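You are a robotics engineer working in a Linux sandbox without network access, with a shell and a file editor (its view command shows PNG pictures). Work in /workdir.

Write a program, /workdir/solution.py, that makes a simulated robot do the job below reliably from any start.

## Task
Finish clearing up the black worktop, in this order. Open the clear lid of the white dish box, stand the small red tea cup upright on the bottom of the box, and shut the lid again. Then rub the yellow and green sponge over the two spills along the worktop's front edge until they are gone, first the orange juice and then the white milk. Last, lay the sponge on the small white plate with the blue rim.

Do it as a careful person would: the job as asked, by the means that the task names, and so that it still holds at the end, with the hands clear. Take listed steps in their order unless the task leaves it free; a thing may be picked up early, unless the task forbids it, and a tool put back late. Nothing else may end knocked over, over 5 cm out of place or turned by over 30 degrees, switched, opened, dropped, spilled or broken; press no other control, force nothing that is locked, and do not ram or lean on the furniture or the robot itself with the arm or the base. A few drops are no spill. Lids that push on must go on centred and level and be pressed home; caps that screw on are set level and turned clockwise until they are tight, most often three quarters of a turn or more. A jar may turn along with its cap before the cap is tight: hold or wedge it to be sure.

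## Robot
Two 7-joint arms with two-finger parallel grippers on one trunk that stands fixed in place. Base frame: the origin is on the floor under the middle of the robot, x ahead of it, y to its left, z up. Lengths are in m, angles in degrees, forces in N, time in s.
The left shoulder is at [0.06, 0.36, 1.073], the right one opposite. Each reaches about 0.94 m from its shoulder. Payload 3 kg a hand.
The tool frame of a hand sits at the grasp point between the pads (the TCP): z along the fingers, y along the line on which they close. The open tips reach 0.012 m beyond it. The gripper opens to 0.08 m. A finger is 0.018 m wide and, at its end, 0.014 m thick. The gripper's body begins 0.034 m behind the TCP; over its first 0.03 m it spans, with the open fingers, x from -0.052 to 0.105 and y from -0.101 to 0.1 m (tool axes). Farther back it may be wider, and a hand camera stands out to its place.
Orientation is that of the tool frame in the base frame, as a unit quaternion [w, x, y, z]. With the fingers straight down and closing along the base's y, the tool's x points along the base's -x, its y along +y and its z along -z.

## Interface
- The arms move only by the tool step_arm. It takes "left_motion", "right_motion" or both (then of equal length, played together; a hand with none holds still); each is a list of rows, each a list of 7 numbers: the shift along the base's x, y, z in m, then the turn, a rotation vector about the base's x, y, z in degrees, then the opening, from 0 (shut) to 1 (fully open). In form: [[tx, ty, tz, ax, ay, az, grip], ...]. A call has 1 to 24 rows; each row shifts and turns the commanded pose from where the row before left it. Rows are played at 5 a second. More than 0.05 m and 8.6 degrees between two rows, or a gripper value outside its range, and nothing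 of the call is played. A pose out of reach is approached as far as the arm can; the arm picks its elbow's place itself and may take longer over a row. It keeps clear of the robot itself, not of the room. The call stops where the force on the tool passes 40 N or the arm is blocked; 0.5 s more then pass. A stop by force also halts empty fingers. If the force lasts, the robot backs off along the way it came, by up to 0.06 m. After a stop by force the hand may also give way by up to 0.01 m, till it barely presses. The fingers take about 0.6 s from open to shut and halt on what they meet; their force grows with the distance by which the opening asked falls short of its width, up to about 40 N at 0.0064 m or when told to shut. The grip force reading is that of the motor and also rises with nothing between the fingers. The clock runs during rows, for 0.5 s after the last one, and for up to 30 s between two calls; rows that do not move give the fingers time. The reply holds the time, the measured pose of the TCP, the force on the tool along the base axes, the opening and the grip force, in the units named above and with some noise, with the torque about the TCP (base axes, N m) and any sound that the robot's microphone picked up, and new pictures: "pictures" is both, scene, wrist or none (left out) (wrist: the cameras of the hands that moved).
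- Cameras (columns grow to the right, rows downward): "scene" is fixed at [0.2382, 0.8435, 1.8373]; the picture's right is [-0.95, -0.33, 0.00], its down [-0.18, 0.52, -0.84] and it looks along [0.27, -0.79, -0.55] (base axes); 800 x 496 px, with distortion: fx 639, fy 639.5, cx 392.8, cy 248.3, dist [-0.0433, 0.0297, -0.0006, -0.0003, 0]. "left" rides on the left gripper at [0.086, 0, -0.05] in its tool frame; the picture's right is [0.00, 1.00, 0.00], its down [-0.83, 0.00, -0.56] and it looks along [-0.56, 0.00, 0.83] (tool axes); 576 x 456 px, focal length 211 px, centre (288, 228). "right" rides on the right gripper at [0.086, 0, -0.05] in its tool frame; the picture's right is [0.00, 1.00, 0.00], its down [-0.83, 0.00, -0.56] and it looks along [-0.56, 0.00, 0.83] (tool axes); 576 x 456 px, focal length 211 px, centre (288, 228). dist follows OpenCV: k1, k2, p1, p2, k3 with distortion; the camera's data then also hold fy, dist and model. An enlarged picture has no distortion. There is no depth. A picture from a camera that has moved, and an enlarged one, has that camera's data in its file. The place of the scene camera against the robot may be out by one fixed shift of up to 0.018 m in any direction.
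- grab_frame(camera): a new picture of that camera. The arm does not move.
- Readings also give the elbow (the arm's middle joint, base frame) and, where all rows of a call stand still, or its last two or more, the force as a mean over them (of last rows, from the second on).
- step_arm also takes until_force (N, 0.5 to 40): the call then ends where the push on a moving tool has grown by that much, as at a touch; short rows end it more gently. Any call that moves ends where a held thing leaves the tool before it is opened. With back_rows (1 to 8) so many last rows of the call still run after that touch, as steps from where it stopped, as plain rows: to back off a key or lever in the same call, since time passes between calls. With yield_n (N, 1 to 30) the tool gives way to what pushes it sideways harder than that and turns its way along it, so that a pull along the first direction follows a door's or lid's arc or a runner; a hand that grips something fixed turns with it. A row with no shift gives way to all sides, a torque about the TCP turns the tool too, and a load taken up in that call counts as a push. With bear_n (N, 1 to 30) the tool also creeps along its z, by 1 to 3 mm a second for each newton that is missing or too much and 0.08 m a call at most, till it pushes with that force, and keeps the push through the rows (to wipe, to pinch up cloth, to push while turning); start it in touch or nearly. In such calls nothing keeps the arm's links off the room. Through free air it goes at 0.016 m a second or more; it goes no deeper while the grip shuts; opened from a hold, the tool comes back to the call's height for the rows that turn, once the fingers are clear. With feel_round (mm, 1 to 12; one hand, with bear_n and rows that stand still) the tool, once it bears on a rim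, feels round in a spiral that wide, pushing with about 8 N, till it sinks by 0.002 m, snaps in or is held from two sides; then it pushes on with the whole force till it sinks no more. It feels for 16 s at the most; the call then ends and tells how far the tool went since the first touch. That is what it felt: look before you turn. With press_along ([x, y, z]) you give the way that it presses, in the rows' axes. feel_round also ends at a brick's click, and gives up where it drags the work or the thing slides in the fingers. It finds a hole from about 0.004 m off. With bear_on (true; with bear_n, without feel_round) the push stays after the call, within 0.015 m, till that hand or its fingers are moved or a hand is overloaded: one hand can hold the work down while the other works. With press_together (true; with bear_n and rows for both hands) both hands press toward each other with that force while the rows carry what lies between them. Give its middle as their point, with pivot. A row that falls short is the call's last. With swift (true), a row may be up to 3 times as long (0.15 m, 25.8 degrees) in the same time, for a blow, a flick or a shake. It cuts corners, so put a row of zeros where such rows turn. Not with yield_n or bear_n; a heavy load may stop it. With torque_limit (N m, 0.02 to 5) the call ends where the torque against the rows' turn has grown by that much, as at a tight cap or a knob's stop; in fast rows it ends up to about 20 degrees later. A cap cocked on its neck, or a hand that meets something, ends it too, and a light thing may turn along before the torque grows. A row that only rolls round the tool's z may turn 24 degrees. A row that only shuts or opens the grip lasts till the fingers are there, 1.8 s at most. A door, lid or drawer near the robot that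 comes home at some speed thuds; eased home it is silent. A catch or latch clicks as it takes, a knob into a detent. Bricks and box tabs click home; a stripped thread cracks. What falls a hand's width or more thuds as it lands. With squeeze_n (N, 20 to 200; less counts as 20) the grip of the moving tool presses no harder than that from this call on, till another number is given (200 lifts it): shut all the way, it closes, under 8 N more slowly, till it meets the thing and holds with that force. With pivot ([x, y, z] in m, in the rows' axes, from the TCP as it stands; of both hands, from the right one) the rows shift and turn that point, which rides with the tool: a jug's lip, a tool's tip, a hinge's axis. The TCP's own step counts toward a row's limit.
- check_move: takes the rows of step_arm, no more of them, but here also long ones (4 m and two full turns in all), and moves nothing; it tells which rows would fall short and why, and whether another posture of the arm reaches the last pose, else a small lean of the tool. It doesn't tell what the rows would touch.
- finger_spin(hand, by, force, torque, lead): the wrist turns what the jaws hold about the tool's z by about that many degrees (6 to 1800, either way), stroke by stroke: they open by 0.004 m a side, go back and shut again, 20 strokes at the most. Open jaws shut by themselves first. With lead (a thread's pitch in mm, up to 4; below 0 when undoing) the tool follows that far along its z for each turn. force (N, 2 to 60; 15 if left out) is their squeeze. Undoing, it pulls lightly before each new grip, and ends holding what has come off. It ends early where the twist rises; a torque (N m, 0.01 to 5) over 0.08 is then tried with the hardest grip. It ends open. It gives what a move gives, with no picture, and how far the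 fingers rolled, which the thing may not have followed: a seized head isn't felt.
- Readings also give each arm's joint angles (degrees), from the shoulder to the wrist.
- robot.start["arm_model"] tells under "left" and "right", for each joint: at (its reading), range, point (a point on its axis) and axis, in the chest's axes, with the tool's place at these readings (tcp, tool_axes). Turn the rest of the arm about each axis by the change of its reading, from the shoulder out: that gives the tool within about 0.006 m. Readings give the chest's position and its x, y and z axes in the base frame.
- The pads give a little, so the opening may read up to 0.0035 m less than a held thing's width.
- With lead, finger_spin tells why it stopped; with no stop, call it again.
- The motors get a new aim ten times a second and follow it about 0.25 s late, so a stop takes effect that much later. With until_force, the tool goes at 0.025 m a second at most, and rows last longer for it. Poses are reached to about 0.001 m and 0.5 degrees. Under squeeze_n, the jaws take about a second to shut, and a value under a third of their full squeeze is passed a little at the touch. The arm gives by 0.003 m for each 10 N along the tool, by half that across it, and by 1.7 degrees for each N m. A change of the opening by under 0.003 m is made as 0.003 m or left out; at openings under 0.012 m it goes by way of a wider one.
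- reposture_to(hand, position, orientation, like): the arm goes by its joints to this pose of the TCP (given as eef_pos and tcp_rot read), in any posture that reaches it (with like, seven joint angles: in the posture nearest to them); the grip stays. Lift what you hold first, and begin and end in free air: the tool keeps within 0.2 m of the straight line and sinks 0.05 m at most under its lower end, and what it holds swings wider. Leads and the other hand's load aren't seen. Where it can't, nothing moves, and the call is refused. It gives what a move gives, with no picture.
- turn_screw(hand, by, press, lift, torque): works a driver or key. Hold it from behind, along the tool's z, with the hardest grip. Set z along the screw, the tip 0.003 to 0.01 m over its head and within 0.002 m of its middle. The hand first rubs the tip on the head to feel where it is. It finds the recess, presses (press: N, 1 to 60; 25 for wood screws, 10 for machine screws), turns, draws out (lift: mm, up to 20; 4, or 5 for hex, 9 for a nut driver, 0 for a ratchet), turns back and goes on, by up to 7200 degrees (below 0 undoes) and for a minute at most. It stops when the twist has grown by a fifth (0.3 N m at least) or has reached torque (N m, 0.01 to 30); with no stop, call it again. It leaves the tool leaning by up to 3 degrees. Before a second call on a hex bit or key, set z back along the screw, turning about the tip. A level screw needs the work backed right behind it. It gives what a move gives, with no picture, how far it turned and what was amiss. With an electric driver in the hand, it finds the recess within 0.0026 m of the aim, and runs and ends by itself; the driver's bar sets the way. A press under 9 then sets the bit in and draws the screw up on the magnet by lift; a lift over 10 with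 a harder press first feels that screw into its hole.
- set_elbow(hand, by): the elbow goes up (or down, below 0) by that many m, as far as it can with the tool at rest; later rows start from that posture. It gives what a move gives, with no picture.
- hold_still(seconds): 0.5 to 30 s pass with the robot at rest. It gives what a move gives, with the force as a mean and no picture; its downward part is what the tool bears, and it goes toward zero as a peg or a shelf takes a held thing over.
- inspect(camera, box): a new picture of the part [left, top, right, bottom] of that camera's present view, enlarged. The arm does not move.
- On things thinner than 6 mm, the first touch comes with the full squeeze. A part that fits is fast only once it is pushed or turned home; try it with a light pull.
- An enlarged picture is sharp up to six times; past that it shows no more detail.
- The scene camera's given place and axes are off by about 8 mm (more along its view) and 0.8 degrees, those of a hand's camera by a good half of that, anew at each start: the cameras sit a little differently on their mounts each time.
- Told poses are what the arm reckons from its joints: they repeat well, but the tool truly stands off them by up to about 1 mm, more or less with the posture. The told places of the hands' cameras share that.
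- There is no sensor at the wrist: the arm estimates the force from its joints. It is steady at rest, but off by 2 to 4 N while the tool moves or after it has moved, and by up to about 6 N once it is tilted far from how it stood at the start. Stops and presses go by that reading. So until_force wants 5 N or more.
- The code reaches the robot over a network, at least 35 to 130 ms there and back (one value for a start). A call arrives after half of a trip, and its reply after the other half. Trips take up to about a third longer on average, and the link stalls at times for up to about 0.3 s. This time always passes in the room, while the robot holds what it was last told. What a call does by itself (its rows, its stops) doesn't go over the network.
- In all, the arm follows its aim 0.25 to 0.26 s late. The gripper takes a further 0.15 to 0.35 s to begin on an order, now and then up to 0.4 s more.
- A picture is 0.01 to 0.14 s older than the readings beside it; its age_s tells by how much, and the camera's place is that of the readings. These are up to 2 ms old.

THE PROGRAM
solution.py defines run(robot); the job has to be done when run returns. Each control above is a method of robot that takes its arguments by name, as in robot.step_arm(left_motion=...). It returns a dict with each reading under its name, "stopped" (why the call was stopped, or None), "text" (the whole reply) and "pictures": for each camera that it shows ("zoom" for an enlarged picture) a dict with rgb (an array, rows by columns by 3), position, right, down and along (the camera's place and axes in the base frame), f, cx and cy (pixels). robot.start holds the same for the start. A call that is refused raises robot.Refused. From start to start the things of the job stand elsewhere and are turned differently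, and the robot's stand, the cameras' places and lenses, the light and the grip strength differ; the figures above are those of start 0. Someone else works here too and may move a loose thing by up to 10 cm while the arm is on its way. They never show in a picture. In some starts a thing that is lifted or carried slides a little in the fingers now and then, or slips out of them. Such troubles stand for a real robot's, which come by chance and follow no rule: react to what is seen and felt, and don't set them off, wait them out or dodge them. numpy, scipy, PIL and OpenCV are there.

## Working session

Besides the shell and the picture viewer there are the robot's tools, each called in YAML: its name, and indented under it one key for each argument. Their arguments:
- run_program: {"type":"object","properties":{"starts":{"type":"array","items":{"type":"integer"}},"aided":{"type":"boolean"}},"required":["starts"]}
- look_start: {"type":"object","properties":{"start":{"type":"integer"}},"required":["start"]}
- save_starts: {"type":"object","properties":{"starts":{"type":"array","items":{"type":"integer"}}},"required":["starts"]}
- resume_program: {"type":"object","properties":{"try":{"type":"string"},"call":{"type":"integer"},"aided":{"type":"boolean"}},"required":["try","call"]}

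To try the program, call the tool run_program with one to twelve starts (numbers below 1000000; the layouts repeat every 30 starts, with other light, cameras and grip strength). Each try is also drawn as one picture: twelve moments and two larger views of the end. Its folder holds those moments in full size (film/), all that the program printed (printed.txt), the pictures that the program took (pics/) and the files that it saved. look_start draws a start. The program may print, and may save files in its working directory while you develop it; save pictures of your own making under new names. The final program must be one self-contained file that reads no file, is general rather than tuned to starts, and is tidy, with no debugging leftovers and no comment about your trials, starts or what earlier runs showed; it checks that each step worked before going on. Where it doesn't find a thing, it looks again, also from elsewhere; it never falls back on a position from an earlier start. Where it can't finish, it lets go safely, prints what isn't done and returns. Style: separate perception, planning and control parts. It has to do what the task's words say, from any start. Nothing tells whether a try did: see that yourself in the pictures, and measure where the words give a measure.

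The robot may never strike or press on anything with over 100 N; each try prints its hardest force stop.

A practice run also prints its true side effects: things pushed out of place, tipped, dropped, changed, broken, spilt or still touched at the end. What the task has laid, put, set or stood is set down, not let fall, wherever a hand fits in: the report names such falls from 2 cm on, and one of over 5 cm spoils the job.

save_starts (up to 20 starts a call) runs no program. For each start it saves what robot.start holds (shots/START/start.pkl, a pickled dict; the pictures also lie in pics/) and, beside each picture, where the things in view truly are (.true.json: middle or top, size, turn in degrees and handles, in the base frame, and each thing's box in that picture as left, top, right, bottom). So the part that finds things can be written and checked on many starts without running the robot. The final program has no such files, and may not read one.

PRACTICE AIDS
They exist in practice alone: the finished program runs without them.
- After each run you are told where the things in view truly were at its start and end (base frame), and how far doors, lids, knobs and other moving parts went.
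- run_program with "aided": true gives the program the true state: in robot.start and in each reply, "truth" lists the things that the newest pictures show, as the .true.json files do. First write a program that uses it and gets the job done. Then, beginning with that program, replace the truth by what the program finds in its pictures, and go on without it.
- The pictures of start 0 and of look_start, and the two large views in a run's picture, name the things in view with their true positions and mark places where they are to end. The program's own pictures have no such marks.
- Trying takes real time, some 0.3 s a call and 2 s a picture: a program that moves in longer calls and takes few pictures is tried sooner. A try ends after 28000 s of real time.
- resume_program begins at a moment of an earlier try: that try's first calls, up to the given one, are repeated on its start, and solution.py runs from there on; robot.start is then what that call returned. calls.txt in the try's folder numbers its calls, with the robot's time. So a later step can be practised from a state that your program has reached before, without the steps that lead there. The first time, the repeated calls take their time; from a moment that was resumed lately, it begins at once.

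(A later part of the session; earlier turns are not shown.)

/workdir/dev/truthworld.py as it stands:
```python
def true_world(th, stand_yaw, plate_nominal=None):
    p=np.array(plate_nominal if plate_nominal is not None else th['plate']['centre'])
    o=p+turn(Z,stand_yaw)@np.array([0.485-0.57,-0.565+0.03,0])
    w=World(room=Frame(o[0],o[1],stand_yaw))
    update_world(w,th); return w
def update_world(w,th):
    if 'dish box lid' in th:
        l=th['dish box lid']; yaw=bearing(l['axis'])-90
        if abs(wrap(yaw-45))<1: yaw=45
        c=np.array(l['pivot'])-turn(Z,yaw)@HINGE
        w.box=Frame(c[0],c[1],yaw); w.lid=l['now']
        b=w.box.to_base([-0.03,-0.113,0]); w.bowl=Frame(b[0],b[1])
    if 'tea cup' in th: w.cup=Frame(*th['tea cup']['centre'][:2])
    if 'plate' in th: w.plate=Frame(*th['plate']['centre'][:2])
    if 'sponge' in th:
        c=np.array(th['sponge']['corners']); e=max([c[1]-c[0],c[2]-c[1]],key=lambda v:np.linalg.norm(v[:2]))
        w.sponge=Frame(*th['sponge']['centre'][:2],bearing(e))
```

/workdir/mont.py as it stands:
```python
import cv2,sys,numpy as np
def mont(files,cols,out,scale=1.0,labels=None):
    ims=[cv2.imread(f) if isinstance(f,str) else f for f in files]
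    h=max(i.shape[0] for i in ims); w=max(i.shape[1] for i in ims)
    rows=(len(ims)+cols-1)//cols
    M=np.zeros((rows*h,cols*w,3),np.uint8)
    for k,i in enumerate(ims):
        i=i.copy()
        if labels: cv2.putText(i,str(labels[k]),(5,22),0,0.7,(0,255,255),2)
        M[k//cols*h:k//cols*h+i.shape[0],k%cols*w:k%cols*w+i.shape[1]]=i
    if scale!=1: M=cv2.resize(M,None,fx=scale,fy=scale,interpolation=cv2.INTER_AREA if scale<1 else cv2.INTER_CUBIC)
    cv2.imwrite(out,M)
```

```bash
cd /workdir && cat src/25_motions.py src/30_control.py
```

```text
# ======================================================================================
# Planning: the tool paths of the single steps
# ======================================================================================

RESTS = np.array([[-45.0, -50.0, 0.0, 135.0, 0.0, 90.0, -45.0], [10.0, -65.0, 0.0, 140.0, 0.0, 100.0, 10.0]])
LID_OPEN, LID_WIDE, LID_SHUT = 76.0, 68.0, 3.0  # the aim; and from where on it counts as open, and as shut
DRYING_TIME = 15.0                 # for the thin film that the sponge leaves
CUP_GRIP = 0.031                   # height of the TCP over the foot of the cup
SPONGE_GRIP = 0.021                # and over the underside of the sponge
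SPONGE_SQUEEZED, DRAG_OPENING = 0.036, 0.024
CARRY_Z, SKIM_Z = RIM_Z + 0.06, TOP + 0.10
SPONGE_WIPES = np.array([0.038, 0.023])  # half sizes of the patch that the sponge is sure to wipe

# The two shut fingertips, as points in the tool frame; their front edges are rounded.
FINGERTIPS = np.array([(sx * x, sy * 0.013, z) for sx in (-1, 1) for sy in (-1, 1) for x, z in
                       [(0.006, 0.0105), (0.008, 0.0095)] + [(0.0087, z) for z in np.arange(0.008, -0.03, -0.001)]])
TAB_EDGE = TAB_MIDDLE[0] - TAB_HALF[0]
SPONGE_OUTLINE = np.array([(x, y, 0.0) for x in np.linspace(-0.037, 0.037, 7) for y in (-0.022, 0.0, 0.022)
                           if y or abs(x) > 0.03])


def raised(pose, by):
    return pose[0] + by * Z, pose[1]


def withdrawn(pose, by):
    """The pose drawn back along the fingers."""
    return pose[0] - by * pose[1][:, 2], pose[1]


def camera_pose(eye, yaw, tilt):
    """Tool pose that puts the hand's camera at `eye`, looking `tilt` degrees up from straight down toward `yaw`."""
    axes = hand_axes(yaw, tilt - CAMERA_LEAN)
    return eye - axes @ CAMERA_PLACE, axes


def look_options(target, yaw, distance, space, beyond=8.0, avoid=()):
    """Poses from which the camera sees a place, a little above the middle of its picture."""
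    options = []
    for scale, tilt, swing in itertools.product((0.8, 1.0, 1.25, 1.6), (4, 16, 28, 42), np.arange(-75, 76, 25)):
        eye = target - distance * scale * hand_axes(yaw + swing, tilt)[:, 2]
        if space.in_sight(eye, target) and all(np.linalg.norm(eye - other) > distance / 2 for other in avoid):
            cost = 2 * abs(np.log(scale)) + abs(tilt - 16) / 30 + abs(swing) / 100
            options.append(Option([camera_pose(eye, yaw + swing, tilt + beyond)], cost))
    return options


def survey_options(box, facing, avoid=()):
    """Poses from which the camera sees the box, the whole swing of its lid and the worktop before it."""
    options = []
    for back, z, swing in itertools.product((0.39, 0.35, 0.44), (1.33, 1.28, 1.38), (0, -15, 15, -30, 30)):
        eye = at_height(box.origin - back * turn(Z, facing + swing)[:, 0], z)
        if all(np.linalg.norm(eye - other) > 0.08 for other in avoid):
            options.append(Option([camera_pose(eye, facing + swing, 50.0)],
                                  8 * abs(back - 0.39) + 8 * abs(z - 1.33) + abs(swing) / 30))
    return options


def tab_pose(box, angle, axes, side, depth, gap=0.0):
    """Tool pose in which the shut fingertips lie `depth` behind the tab's edge, under it (side -1) or on it (+1)."""
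    tips = FINGERTIPS @ (turn(Y, -angle) @ box.axes.T @ axes).T
    x = TAB_EDGE + depth - tips[:, 0].max()
    engaged = tips[tips[:, 0] >= tips[:, 0].max() - max(depth - 0.001, 0.01)]
    z = TAB_MIDDLE[2] + side * (TAB_HALF[2] + gap) - side * (side * engaged[:, 2]).min()
    return box.to_base(on_lid([x, 0.0, z], angle)), axes


def lid_stages(start, end):
    """(lid angle, depth behind the tab's edge, gap to the tab) from coming up to the tab until leaving it."""
    shallow, deep = 0.011, 0.017
    stages = [(start, deep, 0.012)]
    if start < 7 < end:  # the tips come in level until they are at the rim, and go deeper later, without load
        stages = [(start, -0.004, 0.017), (start, shallow, 0.017), (start, shallow, 0),
                  (8, shallow, 0), (8, shallow, 0.013), (8, deep, 0.011)]
        start = 8
    stages += [(angle, deep, 0) for angle in np.linspace(start, end, int(np.ceil(abs(end - start) / 6)) + 1)]
    return stages + [(end, deep, 0.012)]


def lid_poses(box, start, end, style):
    """Tool poses that swing the lid: clear of the tab, through the stages, and clear of it again."""
    shut, wide = np.array(style)
    poses = []
    for angle, depth, gap in lid_stages(start, end):
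        bank, yaw, pitch = shut + (wide - shut) * angle / 80
        axes = box.axes @ turn(X, bank) @ hand_axes(yaw, pitch)
        poses.append(tab_pose(box, angle, axes, 1 if end < start else -1, depth, gap))
    return [withdrawn(poses[0], 0.06)] + poses + [withdrawn(poses[-1], 0.06)]


def lid_options(box, start, end):
    """Ways to swing the lid; a style is the hand's (bank, yaw, pitch) with the lid shut and with it wide open."""
    styles = itertools.product(itertools.product((-45, -25, 0, 25, 45), (-14, 0, 14), (42, 52, 66)),
                               itertools.product([0], (-25, 0, 25), (56, 68)))
    return [Option(lid_poses(box, start, end, (shut, wide)),
                   abs(shut[0]) / 30 + abs(shut[1]) / 40 + abs(wide[1]) / 60 + max(0, 55 - shut[2]) / 25, (shut, wide))
            for shut, wide in styles]


def held_spheres(points, radius, pitch):
    """Spheres in the tool frame for a held thing, from its points about the TCP as it stood when it was taken."""
    return np.c_[np.asarray(points) @ hand_axes(0, pitch), np.full(len(points), radius)]


def cup_load(pitch):
    ring = [(0.018 * np.cos(a), 0.018 * np.sin(a), 0.003) for a in np.arange(8) * np.pi / 4]
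    return np.concatenate([held_spheres(ring, 0.012, pitch), held_spheres([-0.015 * Z], CUP_FOOT, pitch)])


def sponge_load(pitch):
    return held_spheres(SPONGE_OUTLINE - (SPONGE_GRIP - 0.008) * Z, 0.008, pitch)


def sponge_shape(pitch):
    """Corners, in the tool frame, of a block that encloses the held sponge."""
    return corners_of((-0.05, 0.05), (-0.035, 0.035), np.array([-0.003, 0.034]) - SPONGE_GRIP) @ hand_axes(0, pitch)


def shifted(poses, shift):
    return [(place + shift, axes) for place, axes in poses]


def pick_poses(grip):
    """Over a thing, round it, and lifted again."""
    over = withdrawn(raised(grip, 0.04), 0.04)
    return [over, raised(grip, 0.03), grip, raised(grip, 0.03), over]


def cup_pick_options(cup, facing):
    return [Option(pick_poses((at_height(cup.origin, TOP + CUP_GRIP), hand_axes(facing + yaw, pitch))),
                   pitch / 30, (yaw, pitch))
            for yaw, pitch in itertools.product(np.arange(-60, 61, 15), (8, 15, 22, 30))]


def cup_place_options(box, bowl, pitch):
    """Poses over a free spot of the box's bottom, down on it, and up again."""
    options = []
    for x, y in itertools.product(np.arange(-0.04, 0.07, 0.02), np.arange(-0.12, 0.13, 0.02)):
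        spot = box.to_base([x, y, BOX_FLOOR + CUP_GRIP])
        if not bowl or bowl.distance(Frame(*spot[:2])) > BOWL_RADIUS + CUP_RADIUS + 0.03:
            for yaw in np.arange(-90, 91, 15):
                down = spot, hand_axes(box.yaw + yaw, pitch)
                options.append(Option([(at_height(spot, CARRY_Z), down[1]), down], 2 * np.hypot(x, y), (x, y, yaw)))
    return options


def sponge_pick_options(sponge, pitches=(10, 14, 18)):
    grip = at_height(sponge.origin, TOP + SPONGE_GRIP)
    return [Option(pick_poses((grip, hand_axes(sponge.yaw + flip, pitch))), abs(pitch - 14) / 15, (flip, pitch))
            for flip, pitch in itertools.product((0, 180), pitches)]


def sponge_room(space, sponges):
    """How far each of some places of the sponge is from the things round it."""
    outlines = np.array([sponge.to_base(SPONGE_OUTLINE + (TOP + 0.012) * Z) for sponge in sponges])
    return space.distance(outlines, touching=True).min(1) - 0.008


def slide_goals(sponge, room, space, wet):
    """Places to which the sponge can be slid in a straight line and where it can then be turned freely."""
    least = min(sponge_room(space, [sponge])[0] - 0.002, 0.004)
    goals = []
    for shift in itertools.product(np.arange(-0.26, 0.11, 0.02), np.arange(-0.12, 0.121, 0.008)):
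        way = [sponge.moved(room.axes[:2, :2] @ shift * t) for t in (0.25, 0.5, 0.75, 1.0)]
        if room.to_local(way[-1].origin)[0] < 0.07 or sponge_room(space, way).min() < least:
            continue
        if len(wet) and min(np.linalg.norm(wet[:, :2] - at.origin[:2], axis=1).min() for at in way) < 0.06:
            continue
        turned = [way[-1].moved((0, 0), by) for by in np.arange(-90, 91, 15)]
        free = sponge_room(space, turned) > 0.004
        goals += [turned[i] for i in range(len(turned)) if free[min(i, 6):max(i, 6) + 1].all()]
    return goals


def handy_goals(chain, sponge, goals, space, now):
    """Of the places to which the sponge may be slid, the few at which an arm takes it best, each with its cost."""
    by_heading = {}
    for goal in goals:
        for option in sponge_pick_options(goal, (14,)):
            cost = 3 * goal.distance(sponge) + abs(goal.yaw - sponge.yaw) / 120
            by_heading.setdefault((goal.yaw, option.note), []).append(replace(option, cost=cost, note=goal))
    promising = []
    for options in by_heading.values():
        tcp, tool = (np.array([o.poses[2][k] for o in options]) for k in (0, 1))
        stretch = np.linalg.norm(tcp - 0.21 * tool[..., 2] - chain.shoulder, axis=1)
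        cost = [o.cost for o in options] + tightness(space.hand_room(tcp, tool)) + 15 * (stretch - 0.66).clip(0)
        promising += [options[i] for i in np.argsort(cost)[:6]]
    best = {}
    for option in best_options(chain, promising, [space] * 5, now, least=0.004, count=300):
        best.setdefault(option.note.yaw, (option.note, option.cost))
    handy = list(best.values())[:4]
    for goal, cost in handy[:1]:  # and steps on the way there, in case one slide cannot do it all
        if goal.distance(sponge) > 0.05:
            handy += [(sponge.moved((goal.origin - sponge.origin) * part), cost + 4 - 2 * part) for part in (0.5, 1.0)]
    return handy


def slide_options(sponge, goal, facing):
    """Poses that press two fingertips on the sponge, slide it to a goal, turn it there and let it go."""
    def pressing(at, yaw, pitch, roll):
        axes = hand_axes(yaw, pitch, roll)
        tips = FINGERTIPS @ axes.T
        lowest = tips[tips[:, 2] < tips[:, 2].min() + 0.003].mean(0)
        return at_height(at.origin, TOP + 2 * SPONGE_HALF[2] - 0.004) - lowest, axes

    options, by = [], goal.yaw - sponge.yaw
    for yaw, pitch, roll in itertools.product(facing + np.arange(-90, 91, 15), (10, 20, 30, 40, 50), (0, 180)):
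        first, last = pressing(sponge, yaw, pitch, roll), pressing(goal, yaw + by, pitch, roll)
        options.append(Option([withdrawn(raised(first, 0.04), 0.04), raised(first, 0.02), first,
                               pressing(goal, yaw, pitch, roll), last, raised(last, 0.06)], pitch / 40, goal))
    return options


def wipe_options(spill, room, space, pitch):
    """Strokes along the worktop's edge that cover a spill. Each begins on the plate's side and leads away from it."""
    local = room.to_local(spill)[:, :2]
    low, high = local.min(0), local.max(0)
    ys = np.arange(low[1] - 0.012, high[1] + 0.012, 0.002)
    options = []
    for yaw, inset in itertools.product((0, -15, 15, -30, 30, -45, 45), (0.024, 0.034)):
        axes = hand_axes(room.yaw + yaw, pitch)
        first, last = max(low[0] + inset, 0.03), max(high[0] - inset, 0.03)
        strokes, swept = [], []
        for x in np.linspace(first, last, 3) if last > first + 0.006 else [(first + last) / 2] * 3:
            for x in x - np.arange(0, 0.03, 0.004):
                places = room.to_base(np.c_[np.full(len(ys), x), ys, np.full(len(ys), TOP + SPONGE_GRIP)])
                runs, count = ndimage.label(space.hand_room(places, np.tile(axes, (len(ys), 1, 1))) > 0.001)
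                if count:
                    swept.append(places[runs == 1 + np.bincount(runs)[1:].argmax()])
                    strokes.append(swept[-1][[-1, 0]])
                    break
        if len(strokes) < 3:
            continue
        offsets = (spill[:, None] - np.concatenate(swept)[::2]) @ turn(Z, room.yaw + yaw)[:, :2]
        missed = 1 - (np.abs(offsets) < SPONGE_WIPES).all(2).any(1).mean()
        points = []
        for begin, end in strokes:
            corner = begin + unit(end - begin + 1e-9) * min(0.012, np.linalg.norm(end - begin))
            points += [corner, begin, end, begin, corner]
        poses = [(point, axes) for point in points[1:]]
        options.append(Option([raised(poses[0], 0.06)] + poses + [raised(poses[-1], 0.06)],
                              25 * missed + abs(yaw) / 40 + 40 * (inset - 0.024), (yaw, missed)))
    return options


def sponge_place_options(plate, facing, pitch):
    options = []
    for yaw in np.arange(-75, 76, 15):
        down = at_height(plate.origin, PLATE_FLOOR + SPONGE_GRIP), hand_axes(facing + yaw, pitch)
        options.append(Option([withdrawn(raised(down, 0.05), 0.03), raised(down, 0.03), down], abs(yaw) / 60, yaw))
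    return options


def carry_routes(start, goal, room):
    """Lists of three poses that lead from a pose toward a goal: straight, or along the worktop's front strip."""
    height = max(min(start[0][2], goal[0][2]), SKIM_Z)
    lifted = at_height(start[0], max(start[0][2], SKIM_Z)), start[1]
    routes = [[start] * 3]
    for lane in (0.06, 0.03):
        enter, leave = (room.to_base([lane, room.to_local(pose[0])[1], height]) for pose in (start, goal))
        routes.append([lifted, (enter, start[1]), (leave, goal[1])])
        routes.append([lifted, (enter, goal[1]), (leave, goal[1])])
        routes.append([lifted, (enter, start[1]), (at_height(enter, max(goal[0][2], height)), start[1])])
    return routes



def retreat_options(pose, room):
    """Short straight ways out of a tight place."""
    ways = [Z, -pose[1][:, 2], -room.axes[:, 0], Z - room.axes[:, 0], Z - pose[1][:, 2]]
    return [[(pose[0] + unit(way) * length, pose[1]) for length in (0.015, 0.03, 0.05, 0.07)] for way in ways]

# ======================================================================================
# Control
# ======================================================================================

MAX_ROWS = 24


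class Arm:
    """One arm: its readings, its camera, and the moves that it makes."""

    def __init__(self, robot, name, readings):
        self.robot, self.name, self.readings = robot, name, readings
        self.chain = Chain(robot.start["arm_model"][name], np.array(robot.start["chest position"]))
        self.camera = Camera(robot.start["pictures"][name], self.width)
        self.grip = self.width / MAX_OPENING
        self.aim = self.pose
        self.holds, self.grip_pitch = None, 0.0
        self.rest = self.joints
        self.rng = np.random.default_rng(0)

    def _read(self, key):
        return np.array(self.readings[f"{self.name}_{key}"], float)

    @property
    def pose(self):
        return self._read("eef_pos"), Rotation.from_quat(np.roll(self._read("tcp_rot"), -1)).as_matrix()

    @property
    def joints(self):
        return self._read("joint angles")

    @property
    def force(self):
        return self._read("force")

    @property
    def width(self):
        return min(float(self._read("gripper_width")), MAX_OPENING)

    @property
    def squeeze(self):
        return float(self._read("gripper_force"))

    @property
    def load(self):
        return {"cup": cup_load, "sponge": sponge_load}[self.holds](self.grip_pitch) if self.holds else NO_LOAD

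    def spheres(self, posture):
        centres, radii = self.chain.body(posture)
        return centres[0], radii

    def view(self):
        picture = self.robot.grab_frame(camera=self.name)["pictures"][self.name]
        return self.camera.view(picture, self.width, sponge_shape(self.grip_pitch) if self.holds == "sponge" else ())

    def grips(self):
        """Whether there is something between the fingers."""
        return self.width > self.grip * MAX_OPENING + 0.0005 and self.squeeze > 3 and self.width > 0.02

    def wait(self, seconds):
        self._note(self.robot.hold_still(seconds=seconds))

    def _note(self, reply):
        self.readings.update(reply)
        if reply["stopped"]:
            self.aim = self.pose
        return reply["stopped"]

    def _play(self, rows, **options):
        for first in range(0, len(rows), MAX_ROWS):
            motion = {f"{self.name}_motion": rows[first:first + MAX_ROWS]}
            stopped = self._note(self.robot.step_arm(**motion, **options))
            if stopped:
                return stopped
        return None

    def move(self, poses, step=0.035, **options):
        """Go through tool poses on straight lines. Gives the reason why it stopped early, or None."""
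        rows = []
        for place, axes in poses:
            shift, twist = place - self.aim[0], turn_between(self.aim[1], axes)
            count = int(np.ceil(max(np.linalg.norm(shift) / step, np.linalg.norm(twist) / min(8.0, 400 * step))))
            if count:
                rows += [[*map(float, shift / count), *map(float, twist / count), self.grip]] * count
            self.aim = place, axes
        return self._play(rows, **options)

    def go(self, poses, step=0.035):
        """A move that has to arrive."""
        stopped = self.move(poses, step)
        if stopped or np.linalg.norm(self.pose[0] - poses[-1][0]) > 0.008:
            self.aim = self.pose
            raise Failure(f"the {self.name} hand did not arrive: {stopped or 'it fell short'}")

    def feel_way(self, pose):
        """A slow move that ends if the hand meets anything."""
        stopped = self.move([pose], 0.005, until_force=10)
        if stopped:
            raise Failure(f"the {self.name} hand met something: {stopped}")

    def touch_down(self, pose, spare=0.015):
        """Lower the hand to a pose, or a little past it, until it bears on something. Gives the height gained on it."""
        self.go([raised(pose, spare)], 0.02)
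        self.move([raised(pose, -spare)], 0.004, until_force=5)
        return self.pose[0][2] - pose[0][2]

    def set_fingers(self, width, **options):
        self.grip = float(np.clip(width / MAX_OPENING, 0, 1))
        rows = [[0.0] * 6 + [self.grip]] * 2
        if self._play(rows, **options):  # a soft thing that gives way ends the call before the fingers have settled
            self._play(rows * 3)

    def take_posture(self, goal, space):
        """Go by the joints to a posture, round whatever is in the way."""
        for _ in range(3):
            route = joint_route(self.chain, space, self.joints, goal, self.rng)
            if route is None:
                continue
            try:
                for via in route:
                    start = self.joints
                    count = int(np.ceil(np.abs(via - start).max() / 50 + 1e-6))
                    for t in np.arange(1, count + 1) / count:
                        self._reposture(start + (via - start) * t)
                return
            except self.robot.Refused:
                continue
        raise Failure(f"the {self.name} arm found no free way")

    def _reposture(self, posture):
        place, axes = self.chain.pose(posture)
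        stopped = self._note(self.robot.reposture_to(
            hand=self.name, position=place.tolist(), like=posture.tolist(),
            orientation=np.roll(Rotation.from_matrix(axes).as_quat(), 1).tolist()))
        self.aim = place, axes
        if stopped:
            self.aim = self.pose
            raise Failure(f"the {self.name} arm was stopped: {stopped}")
```

```bash
cd /workdir && cat src/40_job.py dev/spy.py off.py mkc.sh
```

```text
class Mover:
    """Brings the hands to where a step begins, and out of trouble. One arm works while the other one rests."""

    def __init__(self, arms, world):
        self.arms, self.world = arms, world
        for arm in arms:
            room = Space(world, self.other(arm).spheres(RESTS[0])).clearance(arm.chain, RESTS)
            arm.rest = RESTS[room.clip(max=0.06).argmax()]

    def other(self, arm):
        return self.arms[self.arms[0] is arm]

    def space(self, arm, opening=None, touch=(), **changes):
        other = self.other(arm)
        return Space(replace(self.world, **changes), other.spheres(other.rest),
                     arm.width if opening is None else opening, touch, arm.load)

    def park(self, arm):
        if np.abs(arm.joints - arm.rest).max() > 5:
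            other = self.other(arm)
            arm.take_posture(arm.rest, Space(self.world, other.spheres(other.joints), arm.width, load=arm.load))

    def begin(self, arm, options, spaces, what, least=0.0):
        """Choose among the ways to do a step, and bring the hand to the first pose of the chosen one."""
        self.park(self.other(arm))
        free = self.space(arm)
        best = best_options(arm.chain, options, spaces, arm.joints, least=least)
        if arm.holds:  # a load stays low and level if the arm can carry it there without a change of posture
            routed = [replace(o, poses=route + o.poses, cost=o.cost + 0.1 * i)
                      for o in sorted(options, key=lambda o: o.cost)[:60]
                      for i, route in enumerate(carry_routes(arm.aim, o.poses[0], self.world.room))]
            level = best_options(arm.chain, routed, [free] * 3 + spaces, arm.joints, reposture=False, least=least)
            if level and (not best or level[0].cost < best[0].cost + 3):
                arm.go(level[0].poses[:4])
                arm.aim = arm.pose
                return replace(level[0], poses=level[0].poses[3:])
        if not best:
            raise NoWay(f"the {arm.name} arm has no way to {what}")
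        return self.enter(arm, best[0])

    def enter(self, arm, option):
        self.park(self.other(arm))
        arm.take_posture(option.posture, self.space(arm))
        arm.go(option.poses[:1])
        arm.aim = arm.pose
        return option

    def look(self, arm, target, distance, avoid=()):
        """A view of a place, taken from none of the camera places in `avoid`."""
        space = self.space(arm)
        options = look_options(target, self.world.room.yaw, distance, space, 26.0 if arm.holds else 8.0, avoid)
        self.begin(arm, options, [space], "look", 0.005)
        return arm.view()

    def retreat(self, arm):
        """Draw a hand out of a tight place by the straight way that has most room."""
        space = self.space(arm)

        def room(poses):
            return space.hand_room(*map(np.array, zip(*poses)))

        arm.aim = arm.pose
        if room([arm.pose])[0] < 0.015:
            way = max(retreat_options(arm.pose, self.world.room), key=lambda poses: room(poses).clip(max=0.03).sum())
            arm.move(way[-1:], 0.005, until_force=20)


# ======================================================================================
# The job
# ======================================================================================

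def first_sight(robot, arms):
    """The kitchen as the hands' cameras show it from where they start, or from a little elsewhere."""
    views = [arm.camera.view(robot.start["pictures"][arm.name], arm.width) for arm in arms]
    for shift in (-0.08 * X, -0.05 * Z, None):
        room = find_room(views)
        box = room and find_box(views, room)
        if box:
            world = World(room, box, find_lid(views, box) or 0.0, plate=find_plate(views, room))
            for name, find in (("cup", find_cup), ("sponge", find_sponge)):
                seen = [sighting for view in views if (sighting := find(view, world))]
                setattr(world, name, min(seen, key=lambda s: s.error).place if seen else None)
            return world
        if shift is not None:
            for arm in arms:
                arm.move(shifted([arm.aim], shift))
            views = [arm.view() for arm in arms]
    raise Failure("the worktop and the dish box were not found")


class Job:
    def __init__(self, robot):
        readings = dict(robot.start)
        self.arms = [Arm(robot, name, readings) for name in HANDS]
        self.world = first_sight(robot, self.arms)
        self.mover = Mover(self.arms, self.world)
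        front = self.world.box.origin - RIM_HALF[0] * self.world.room.axes[:, 0]
        self.arm = min(self.arms, key=lambda arm: np.linalg.norm(arm.chain.shoulder - front))
        self.failures = 0  # of the step at hand
        self.cup_stance = "upright"

    # ---- trying again

    def persist(self, step, *args, tries=6):
        """Do a step; where it goes wrong, get the hands clear and begin it anew."""
        for self.failures in range(tries):
            try:
                return step(*args)
            except Failure as failure:
                self.note(failure)
                self.recover()
                if self.failures == tries - 1:
                    raise

    def note(self, failure):
        pass

    def recover(self):
        for arm in self.arms:
            if arm.holds:
                arm.wait(1.5)
                if not arm.grips():
                    setattr(self.world, arm.holds, Frame(*arm.pose[0][:2]))
                    arm.holds = None
            self.mover.retreat(arm)

    def check_hold(self):
        if not self.arm.grips():
            raise Failure(f"the {self.arm.holds} is not in the hand")

    # ---- looking

    def survey(self):
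        """See where the box is and how far its lid is open."""
        arm, world, eyes = self.arm, self.world, []
        if not arm.holds:
            arm.set_fingers(MAX_OPENING)
        for _ in range(3):
            self.mover.begin(arm, survey_options(world.box, world.room.yaw, eyes), [self.mover.space(arm)],
                             "see the box", 0.005)
            view = arm.view()
            eyes.append(view.place)
            world.room = refine_room([view], world.room)
            for locate in (lambda: refine_box([view], world.box), lambda: find_box([view], world.room)):
                box = locate()
                lid = box and find_lid([view], box)
                if lid is not None:
                    world.box, world.lid = box, min(lid, LID_OPEN)
                    return view
        raise Failure("the box and its lid were not made out")

    def seek(self, what, find, near, distance=0.24):
        """Look for a thing where it was last seen, then from elsewhere and all over the worktop."""
        world, eyes = self.world, []
        places = [(near.origin, distance), (near.origin, 0.36)] if near else []
        places += [(world.room.to_base([x, y, 0]), 0.36) for x, y in ((0.07, 0.3), (0.3, 0.55), (0.1, 0.7), (0.1, 0.0))]
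        for place, distance in places + [(world.box.origin, 0.36)]:
            try:
                view = self.mover.look(self.arm, at_height(place, TOP + 0.02), distance, eyes)
            except NoWay:
                continue
            eyes.append(view.place)
            world.room = refine_room([view], world.room, BOARD_EDGE)
            found = find(view)
            if found:
                return found
        raise Failure(f"the {what} was not found")

    def confirm(self, arm, name, tolerance):
        """Look at the cup or the sponge again from close by. Gives its shift; more than a little ends the step."""
        world, view = self.world, arm.view()
        was, seen = getattr(world, name), {"cup": find_cup, "sponge": find_sponge}[name](view, world)
        if not seen:
            raise Failure(f"the {name} is no longer where it was")
        turned = wrap(seen.place.yaw - was.yaw, 180) if name == "sponge" else 0.0
        now = Frame(seen.place.x, seen.place.y, was.yaw + turned)
        setattr(world, name, now)
        if now.distance(was) + 0.001 * abs(turned) > tolerance:
            raise Failure(f"the {name} has moved")
        return now.origin - was.origin

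    # ---- the lid

    def swing_lid(self, end):
        """Lift the lid by its tab, or press it down by its tab, with the shut fingertips."""
        arm, world, mover = self.arm, self.world, self.mover
        start = 0.0 if world.lid < LID_SHUT < end else world.lid
        arm.set_fingers(0.0)
        angles = [start] + [angle for angle, _, _ in lid_stages(start, end)] + [end]
        spaces = [mover.space(arm, touch=("lid", "rim"), lid=angle) for angle in angles]
        style = mover.begin(arm, lid_options(world.box, start, end), spaces, "swing the lid", -0.003).note
        view = arm.view()
        if start:
            box, start, share = fit_tab([view], world.box, start, 0.006, (14, 8, 4, 2))
        else:
            box, share = refine_box([view], world.box), 1.0
        if not box or share < 0.5 or box.distance(world.box) > 0.02:
            raise Failure("the lid's tab is not where it was")
        world.box = box
        poses = lid_poses(world.box, start, end, style)
        arm.go(poses[:2], 0.02)
        arm.go(poses[2:-3], 0.012)
        arm.go(poses[-3:-2], 0.005)
        world.lid = end
        arm.go(poses[-2:], 0.02)

    def open_lid(self):
        self.survey()
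        if self.world.lid < LID_WIDE:
            self.swing_lid(LID_OPEN)
            self.survey()
        if self.world.lid < LID_WIDE:
            raise Failure("the lid did not stay open")

    def shut_lid(self):
        self.survey()
        if self.world.lid > LID_SHUT:
            self.swing_lid(0.0)
            self.survey()
        if self.world.lid > LID_SHUT:
            raise Failure("the lid did not shut")

    # ---- the cup

    def take_cup(self):
        arm, world, mover = self.arm, self.world, self.mover
        arm.set_fingers(MAX_OPENING)
        world.bowl = find_bowl(mover.look(arm, world.box.to_base([-0.02, 0, BOX_FLOOR]), 0.36), world.box)
        seen = self.seek("tea cup", lambda view: find_cup(view, world), world.cup)
        world.cup = seen.place
        if seen.stance != "upright":
            raise Failure("the cup is " + seen.stance)
        spaces = [mover.space(arm, touch=("cup",))] * 3 + [mover.space(arm, 0.055, cup=None)] * 2
        option = mover.begin(arm, cup_pick_options(world.cup, world.room.yaw), spaces, "take the cup")
        poses = shifted(option.poses, self.confirm(arm, "cup", 0.01))
        arm.go(poses[1:2], 0.02)
        arm.feel_way(poses[2])
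        self.confirm(arm, "cup", 0.008)
        arm.set_fingers(0.0, squeeze_n=20)
        if not 0.044 < arm.width < 0.062:
            arm.set_fingers(MAX_OPENING)
            raise Failure("the fingers missed the cup")
        arm.holds, arm.grip_pitch, world.cup = "cup", option.note[1], None
        arm.go(poses[3:], 0.02)

    def stow_cup(self):
        arm, world, mover = self.arm, self.world, self.mover
        if not arm.holds:
            self.take_cup()
        self.check_hold()
        spaces = [mover.space(arm, MAX_OPENING, ("worktop",))] * 2
        over, down = mover.begin(arm, cup_place_options(world.box, world.bowl, arm.grip_pitch), spaces,
                                 "put the cup down").poses
        self.check_hold()
        arm.view()
        if abs(arm.touch_down(down)) > 0.012:
            arm.go([over], 0.02)
            raise Failure("the cup did not meet the bottom of the box")
        arm.set_fingers(MAX_OPENING)
        arm.holds, world.cup = None, Frame(*down[0][:2])
        arm.go([over], 0.025)
        seen = find_cup(arm.view(), world) or self.seek("tea cup", lambda view: find_cup(view, world), world.cup)
        world.cup = seen.place
        if seen.stance != "upright" or (np.abs(world.box.to_local(seen.place.origin)[:2]) > BOX_FOOT).any():
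            raise Failure("the cup does not stand in the box")

    # ---- the sponge

    def slide_sponge(self):
        """Slide the sponge under two fingertips to where the hand has room to take it."""
        world, mover = self.world, self.mover
        bare = mover.space(self.arm, MAX_OPENING, ("worktop",), sponge=None)
        wet = np.concatenate([np.zeros((0, 3)), *world.spills.values()])
        goals = handy_goals(self.arm.chain, world.sponge, slide_goals(world.sponge, world.room, bare, wet), bare,
                            self.arm.joints)
        choices = []
        for arm in self.arms:
            facing = bearing(world.sponge.origin - arm.chain.shoulder)
            options = [replace(o, cost=o.cost + cost + (arm is not self.arm))
                       for goal, cost in goals for o in slide_options(world.sponge, goal, facing)]
            spaces = ([mover.space(arm, DRAG_OPENING, ("sponge", "worktop"))] * 3
                      + [mover.space(arm, DRAG_OPENING, ("worktop",), sponge=None)] * 3)
            choices += [(arm, o) for o in best_options(arm.chain, options, spaces, arm.joints, count=1)]
        if not choices:
            raise NoWay("no hand can bring the sponge within reach")
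        arm, option = min(choices, key=lambda choice: choice[1].cost)
        arm.set_fingers(DRAG_OPENING)
        mover.enter(arm, option)
        first = shifted(option.poses[:3], self.confirm(arm, "sponge", 0.02))
        arm.go(first[1:2], 0.02)
        arm.go(first[2:], 0.006)
        arm.go(option.poses[3:5], 0.015)
        world.sponge = option.note
        arm.go(option.poses[5:], 0.02)
        self.confirm(arm, "sponge", 0.1)
        arm.set_fingers(MAX_OPENING)

    def take_sponge(self):
        arm, world, mover = self.arm, self.world, self.mover
        arm.set_fingers(MAX_OPENING)
        world.sponge = self.seek("sponge", lambda view: find_sponge(view, world), world.sponge, 0.28).place
        for slides in range(4):
            options = sponge_pick_options(world.sponge)
            spaces = [mover.space(arm, MAX_OPENING, ("sponge", "worktop"))] * 5
            if slides == 3 or best_options(arm.chain, options, spaces, arm.joints,
                                           least=0.0 if slides > 1 else 0.004 * (1 + self.failures)):
                break
            self.slide_sponge()
        option = mover.begin(arm, options, spaces, "take the sponge")
        poses = shifted(option.poses, self.confirm(arm, "sponge", 0.014))
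        arm.go(poses[1:2], 0.02)
        arm.feel_way(poses[2])
        arm.set_fingers(SPONGE_SQUEEZED)
        if not arm.grips():
            arm.set_fingers(MAX_OPENING)
            raise Failure("the fingers missed the sponge")
        arm.holds, arm.grip_pitch, world.sponge = "sponge", option.note[1], None
        arm.go(poses[3:], 0.02)

    def hold_sponge(self):
        if not self.arm.holds:
            self.take_sponge()
        self.check_hold()

    def see_spills(self):
        world = self.world
        view = self.survey()
        world.plate = find_plate([view], world.room) or world.plate
        for name in SPILLS:
            found = find_spill(view, world, name)
            world.spills[name] = found if found is not None else self.seek(
                name, lambda view: (spill := find_spill(view, world, name)) is not None and [spill], None)[0]

    def spill_left(self, name):
        """Points of a spill that are still wet, as seen from two places."""
        arm, world, views = self.arm, self.world, []
        for _ in range(2):
            views.append(self.mover.look(arm, world.spills[name].mean(0), 0.22, [view.place for view in views]))
            plate = find_plate(views[-1:], world.room)
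            if plate and (not world.plate or plate.distance(world.plate) > 0.008):
                world.plate = plate
        return find_rest(views, world, name)

    def rub(self, name, wet):
        arm, world = self.arm, self.world
        space = self.mover.space(arm, touch=("worktop",))
        options = wipe_options(wet, world.room, space, arm.grip_pitch)
        poses = self.mover.begin(arm, options, [space] * 16, f"wipe up the {name}").poses
        height = arm.touch_down(poses[1])
        self.check_hold()
        arm.go([raised(pose, height) for pose in poses[2:-1]], 0.02)
        arm.go(poses[-1:], 0.02)
        arm.wait(DRYING_TIME)

    def wipe(self, name):
        self.hold_sponge()
        for rubs in range(5):
            wet = self.spill_left(name)
            if len(wet) < 4:
                return
            if rubs < 4:
                self.rub(name, wet)
        raise Failure(f"some of the {name} is left")

    def lay_sponge(self):
        arm, world, mover = self.arm, self.world, self.mover
        self.hold_sponge()
        world.plate = self.seek("plate", lambda view: find_plate([view], world.room), world.plate, 0.22)
        spaces = [mover.space(arm, 0.075, ("plate", "worktop"))] * 3
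        options = sponge_place_options(world.plate, world.room.yaw, arm.grip_pitch)
        poses = mover.begin(arm, options, spaces, "lay the sponge down").poses
        plate = find_plate([arm.view()], world.room) or world.plate
        if plate.distance(world.plate) > 0.01:
            world.plate = plate
            raise Failure("the plate has moved")
        arm.go(poses[1:2], 0.02)
        height = arm.touch_down(poses[2])
        arm.go([raised(poses[2], height + 0.003)], 0.005)
        arm.set_fingers(0.075)
        arm.holds, world.sponge = None, Frame(*poses[2][0][:2], bearing(poses[2][1][:, 0]))
        arm.go(poses[1::-1], 0.02)
        view = self.survey()
        plate, seen = find_plate([view], world.room), find_sponge(view, world)
        world.plate, world.sponge = plate or world.plate, seen and seen.place
        if not seen or seen.place.distance(world.plate) > 0.035:
            raise Failure("the sponge does not lie on the plate")

    def steps(self):
        return [("open the lid", self.open_lid), ("stand the cup in the box", self.stow_cup),
                ("shut the lid", self.shut_lid), ("find the spills", self.see_spills),
                *[(f"wipe up the {name}", lambda name=name: self.wipe(name)) for name in SPILLS],
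                ("lay the sponge on the plate", self.lay_sponge)]
import pickle, time as _time, traceback, sys as _sys
np.set_printoptions(precision=4,suppress=True,linewidth=200,legacy='1.25')
_log=open('log.txt','w')
def _L(*a): print(*a,file=_log,flush=True)
class Spy:
    def __init__(s,robot):
        s._r=robot; s.start=robot.start; s.Refused=robot.Refused; s.th={t['name']:t for t in robot.start.get('truth',[])}; s.time=0; s.n=0
    def __getattr__(s,n):
        def call(**k):
            r=getattr(s._r,n)(**k); s.n+=1
            if 'time' in r: s.time=r['time']
            if r.get('stopped') and 'as much as was asked' not in r['stopped']: print(s.time,'STOP',n,r['stopped'][:110])
            h='left' if 'left_motion' in k or k.get('hand')=='left' else 'right'
            if 'time' in r and n!='grab_frame': _L(s.n,s.time,n,h,{a:b for a,b in k.items() if a in('until_force','squeeze_n')},r.get(h+'_eef_pos'),'F',r.get(h+'_force'),'w',r.get(h+'_gripper_width'),r.get(h+'_gripper_force'),'q',r.get(h+'_joint angles'),r.get('stopped') or '',{a:b for a,b in r.items() if 'sound' in a and b})
            if 'truth' in r and r.get('pictures'): s.th.update({t['name']:t for t in r['truth']})
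            if r.get('pictures'): s.pic=r['pictures']
            return r
        return call
_views=[]
def _wrap_view():
    old=Arm.view
    def view(arm):
        v=old(arm); f=_sys._getframe(1); tag=f.f_code.co_name+'<'+f.f_back.f_code.co_name
        _L('   view',len(_views),tag)
        _views.append(dict(tag=tag,hand=arm.name,pic=arm.robot.pic[arm.name],width=arm.width,holds=arm.holds,pitch=arm.grip_pitch,truth=dict(arm.robot.th),world=_job and {k:(x and (x.x,x.y,x.yaw) if isinstance(x,Frame) else x) for k,x in vars(_job.world).items()}))
        return v
    Arm.view=view
_wrap_view(); _job=None
def _trace(name):
    old=globals()[name]
    def f(*a,**k):
        r=old(*a,**k); _L('      ',name,len(r) if isinstance(r,np.ndarray) else r); return r
    globals()[name]=f
for _n in ('find_cup','find_sponge','find_plate','find_lid','fit_tab','refine_box','find_bowl','find_rest','find_spill','find_room'): _trace(_n)
def _note(s,f): print(s.arm.robot.time,'retry:',str(f)[:80]); _L('RETRY',f)
Job.note=_note
def run(robot):
    global _job
    robot=Spy(robot)
    try:
        _job=job=Job(robot)
        for what,step in job.steps()[globals().get('SKIP',0):]:
            _L('STEP',what); job.persist(step)
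        print('done, cpu',round(_time.process_time()))
    except Failure as e: print('FAILED',what,e)
    finally: pickle.dump(dict(start={k:v for k,v in robot.start.items()},log=_views),open('views.pkl','wb'))
"""offline helpers: load the solution's parts and a start"""
import glob,pickle,json,time
for _f in sorted(glob.glob('/workdir/src/*.py')): exec(compile(open(_f).read(),_f,'exec'))
exec(open('/workdir/dev/truthworld.py').read())
from mont import mont
np.set_printoptions(precision=3,suppress=True,linewidth=200)
def truth(s):
    th={}
    for c in ['scene','right','left']:
        for t in json.load(open(f'/workdir/shots/{s}/pics/000_{c}.true.json'))['things']: th.setdefault(t['name'],t)
    return th
def start(s): return pickle.load(open(f'/workdir/shots/{s}/start.pkl','rb'))
def tworld(s): return true_world(truth(s),45 if s%30 in (3,8,19,21) else 0,[0.52,0.02,0.831] if s%30==27 else None)
def chains(st): return {h:Chain(st['arm_model'][h],np.array(st['chest position'])) for h in HANDS}
def loadpic(f):
    p=json.load(open(f[:-3]+'json')); p={k:(np.array(v) if isinstance(v,list) else v) for k,v in p.items()}
    p['rgb']=cv2.imread(f)[:,:,::-1].copy(); return p
def parked(ch,h):
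    c,r=ch[h].body(np.array([-10,-35,0,95,0,120,-10.])); return c[0],r
def runviews(run):
    """views of a collecting run, with tag, truth and true world"""
    d=pickle.load(open(f'/workdir/runs/{run}/views.pkl','rb')); st=d['start']
    cams={h:Camera(st['pictures'][h],0.08) for h in HANDS}; out=[]
    for e in d['log']:
        v=cams[e['hand']].view(e['pic'],e['width']); v.tag=e['tag']; v.e=e; v.world=World(room=Frame(*e['room'])); update_world(v.world,e['truth']); out.append(v)
    return out
def startviews(n):
    st=start(n); return [Camera(st['pictures'][h],0.08).view(st['pictures'][h],0.08) for h in HANDS]
def bgr(v): return v.rgb.clip(0,255).astype(np.uint8)[:,:,::-1].copy()
def overlay(v,pts,box=None,k=3,col=(0,0,255)):
    im=bgr(v); x0,y0,x1,y1=box or (0,0,576,456)
    im=cv2.resize((255*(im[y0:y1,x0:x1]/255.)**0.7).astype(np.uint8),None,fx=k,fy=k,interpolation=cv2.INTER_CUBIC)
    for p in v.project(np.asarray(pts).reshape(-1,3)):
        if np.abs(p).max()<2000: cv2.circle(im,(int(round((p[0]-x0+.5)*k-.5)),int(round((p[1]-y0+.5)*k-.5))),1,col,-1)
    return im
def allviews(f='v/V.pkl'):
    out=[]
    for d in pickle.load(open('/workdir/'+f,'rb')):
        v=View.__new__(View); v.__dict__=d; out.append(v)
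    return out
def spyviews(run):
    d=pickle.load(open(glob.glob(f'/workdir/runs/{run}*/views.pkl')[0],'rb')); st=d['start']
    cams={h:Camera(st['pictures'][h],0.08) for h in HANDS}; out=[]
    for e in d['log']:
        v=cams[e['hand']].view(e['pic'],e['width'],sponge_shape(e['pitch']) if e['holds']=='sponge' else ()); v.tag=e['tag']; v.e=e
        v.world=e['world'] and World(**{k:Frame(*x) if isinstance(x,tuple) else x for k,x in e['world'].items()}); out.append(v)
    return out
def stripim(v,w):
    bare,wet=wet_strip(v,w); px=v.project(w.room.to_base(STRIP)); rgb=np.stack([sample(v.rgb[...,c],px) for c in (2,1,0)],-1)
    im=(255*(rgb/255).clip(0,1)**0.7).astype(np.uint8); im[~bare]//=3
    for n,c in zip(SPILLS,((0,0,255),(255,255,0))): cv2.drawContours(im,cv2.findContours(wet[n].astype(np.uint8),cv2.RETR_LIST,cv2.CHAIN_APPROX_NONE)[0],-1,c,1)
    return im
#!/bin/bash
cd /workdir; cat src/*.py "$@" > solution.py; python3 -m py_compile solution.py
```

View /workdir/v/a.png

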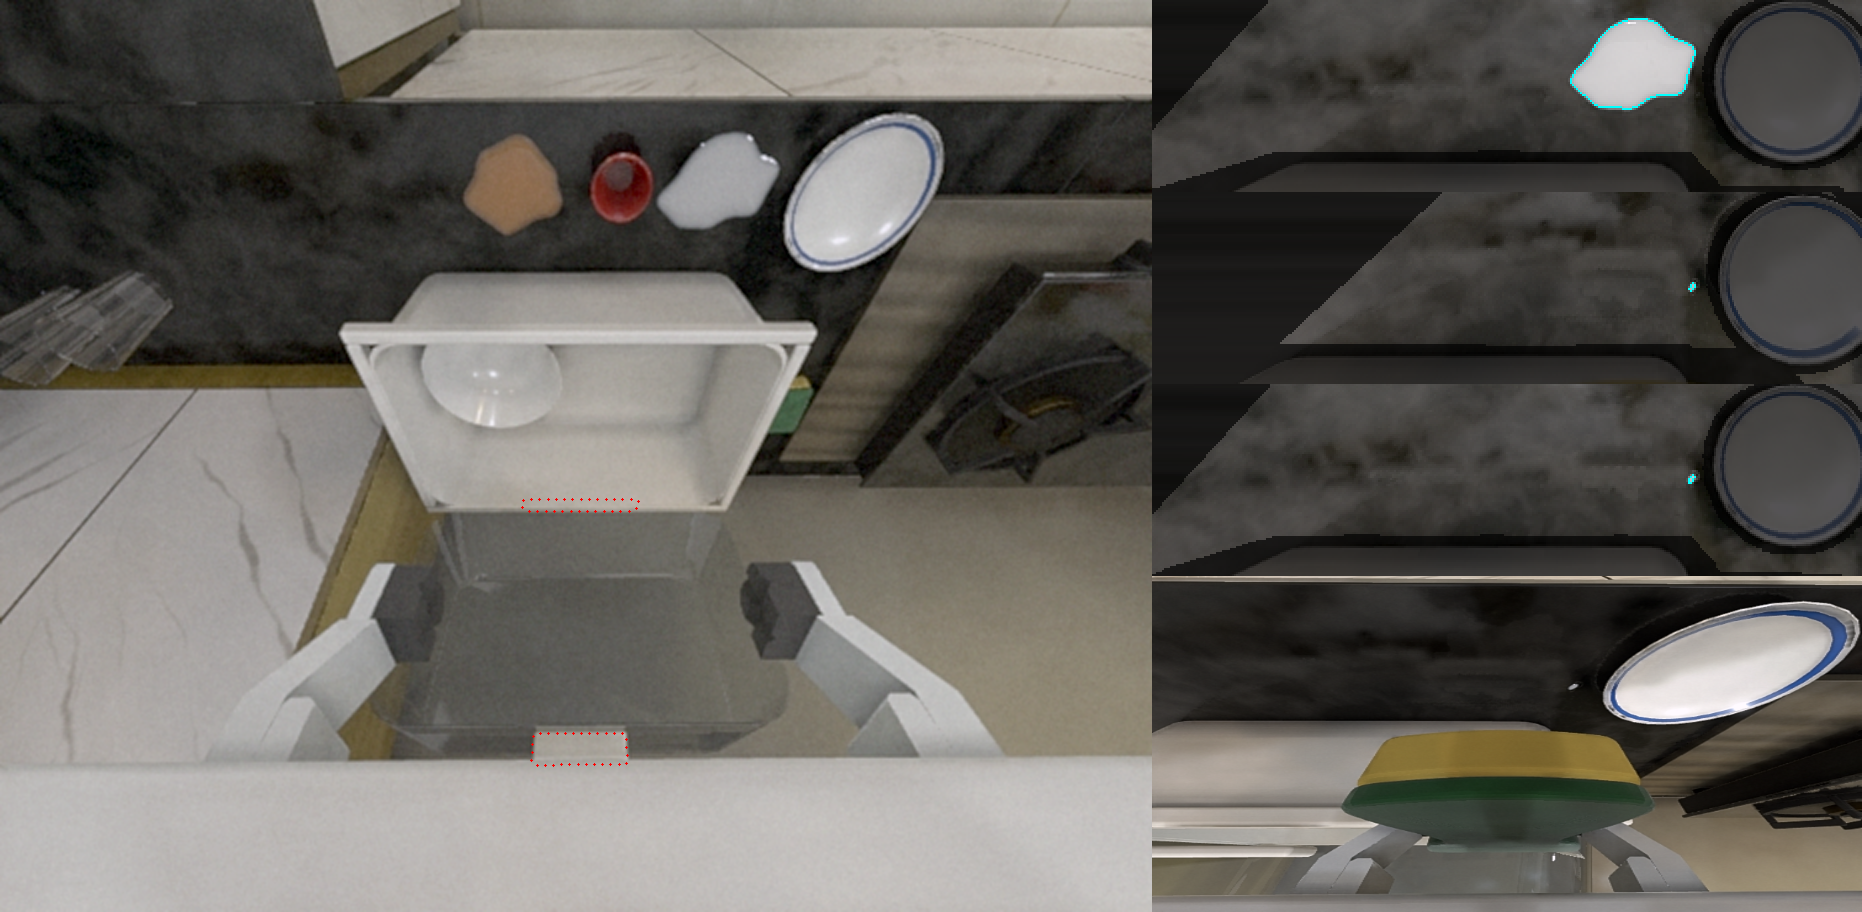

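```bash
cd /workdir && cat t11.py; ls runs | tail -15; ls runs/026_start116; cat runs/026_start116*/printed.txt | head -30
```

```text
from off import *
V=spyviews('026_start116'); v=V[2]; b=refine_box([v],v.world.box)
sc=np.array([tab_score([v],b,a) for a in np.arange(0,83.)]); print(sc.round(2))
P=np.concatenate([outline(v,b.to_base(on_lid(TAB_POINTS,a)),30)[:,0] for a in (28.6,76)])
a=overlay(v,P,k=2)
V=spyviews('026_start111'); w=V[24].world
print(w.room.to_local(find_rest([V[23],V[24]],w,'white milk')))
s=np.concatenate([stripim(V[i],w) for i in (22,23,24)],0); s=cv2.resize(s,None,fx=2,fy=2,interpolation=cv2.INTER_NEAREST)
r=np.concatenate([s,cv2.resize(bgr(V[23]),(s.shape[1],912-s.shape[0]))],0)
cv2.imwrite('v/a.png',np.concatenate([a,r],1))
025_start44
025_start45
025_start46
025_start48
025_start49
026_start103
026_start110
026_start111
026_start112
026_start113
026_start114
026_start116
026_start117
026_start118
026_start119
calls.txt
film
film.png
log.txt
pics
printed.txt
solution.py
views.pkl
45.0 retry: the lid did not stay open
58.1 retry: the lid's tab is not where it was
73.7 retry: the lid's tab is not where it was
92.2 retry: the lid's tab is not where it was
111.2 retry: the lid's tab is not where it was
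127.0 retry: the lid's tab is not where it was
FAILED open the lid the lid's tab is not where it was
```

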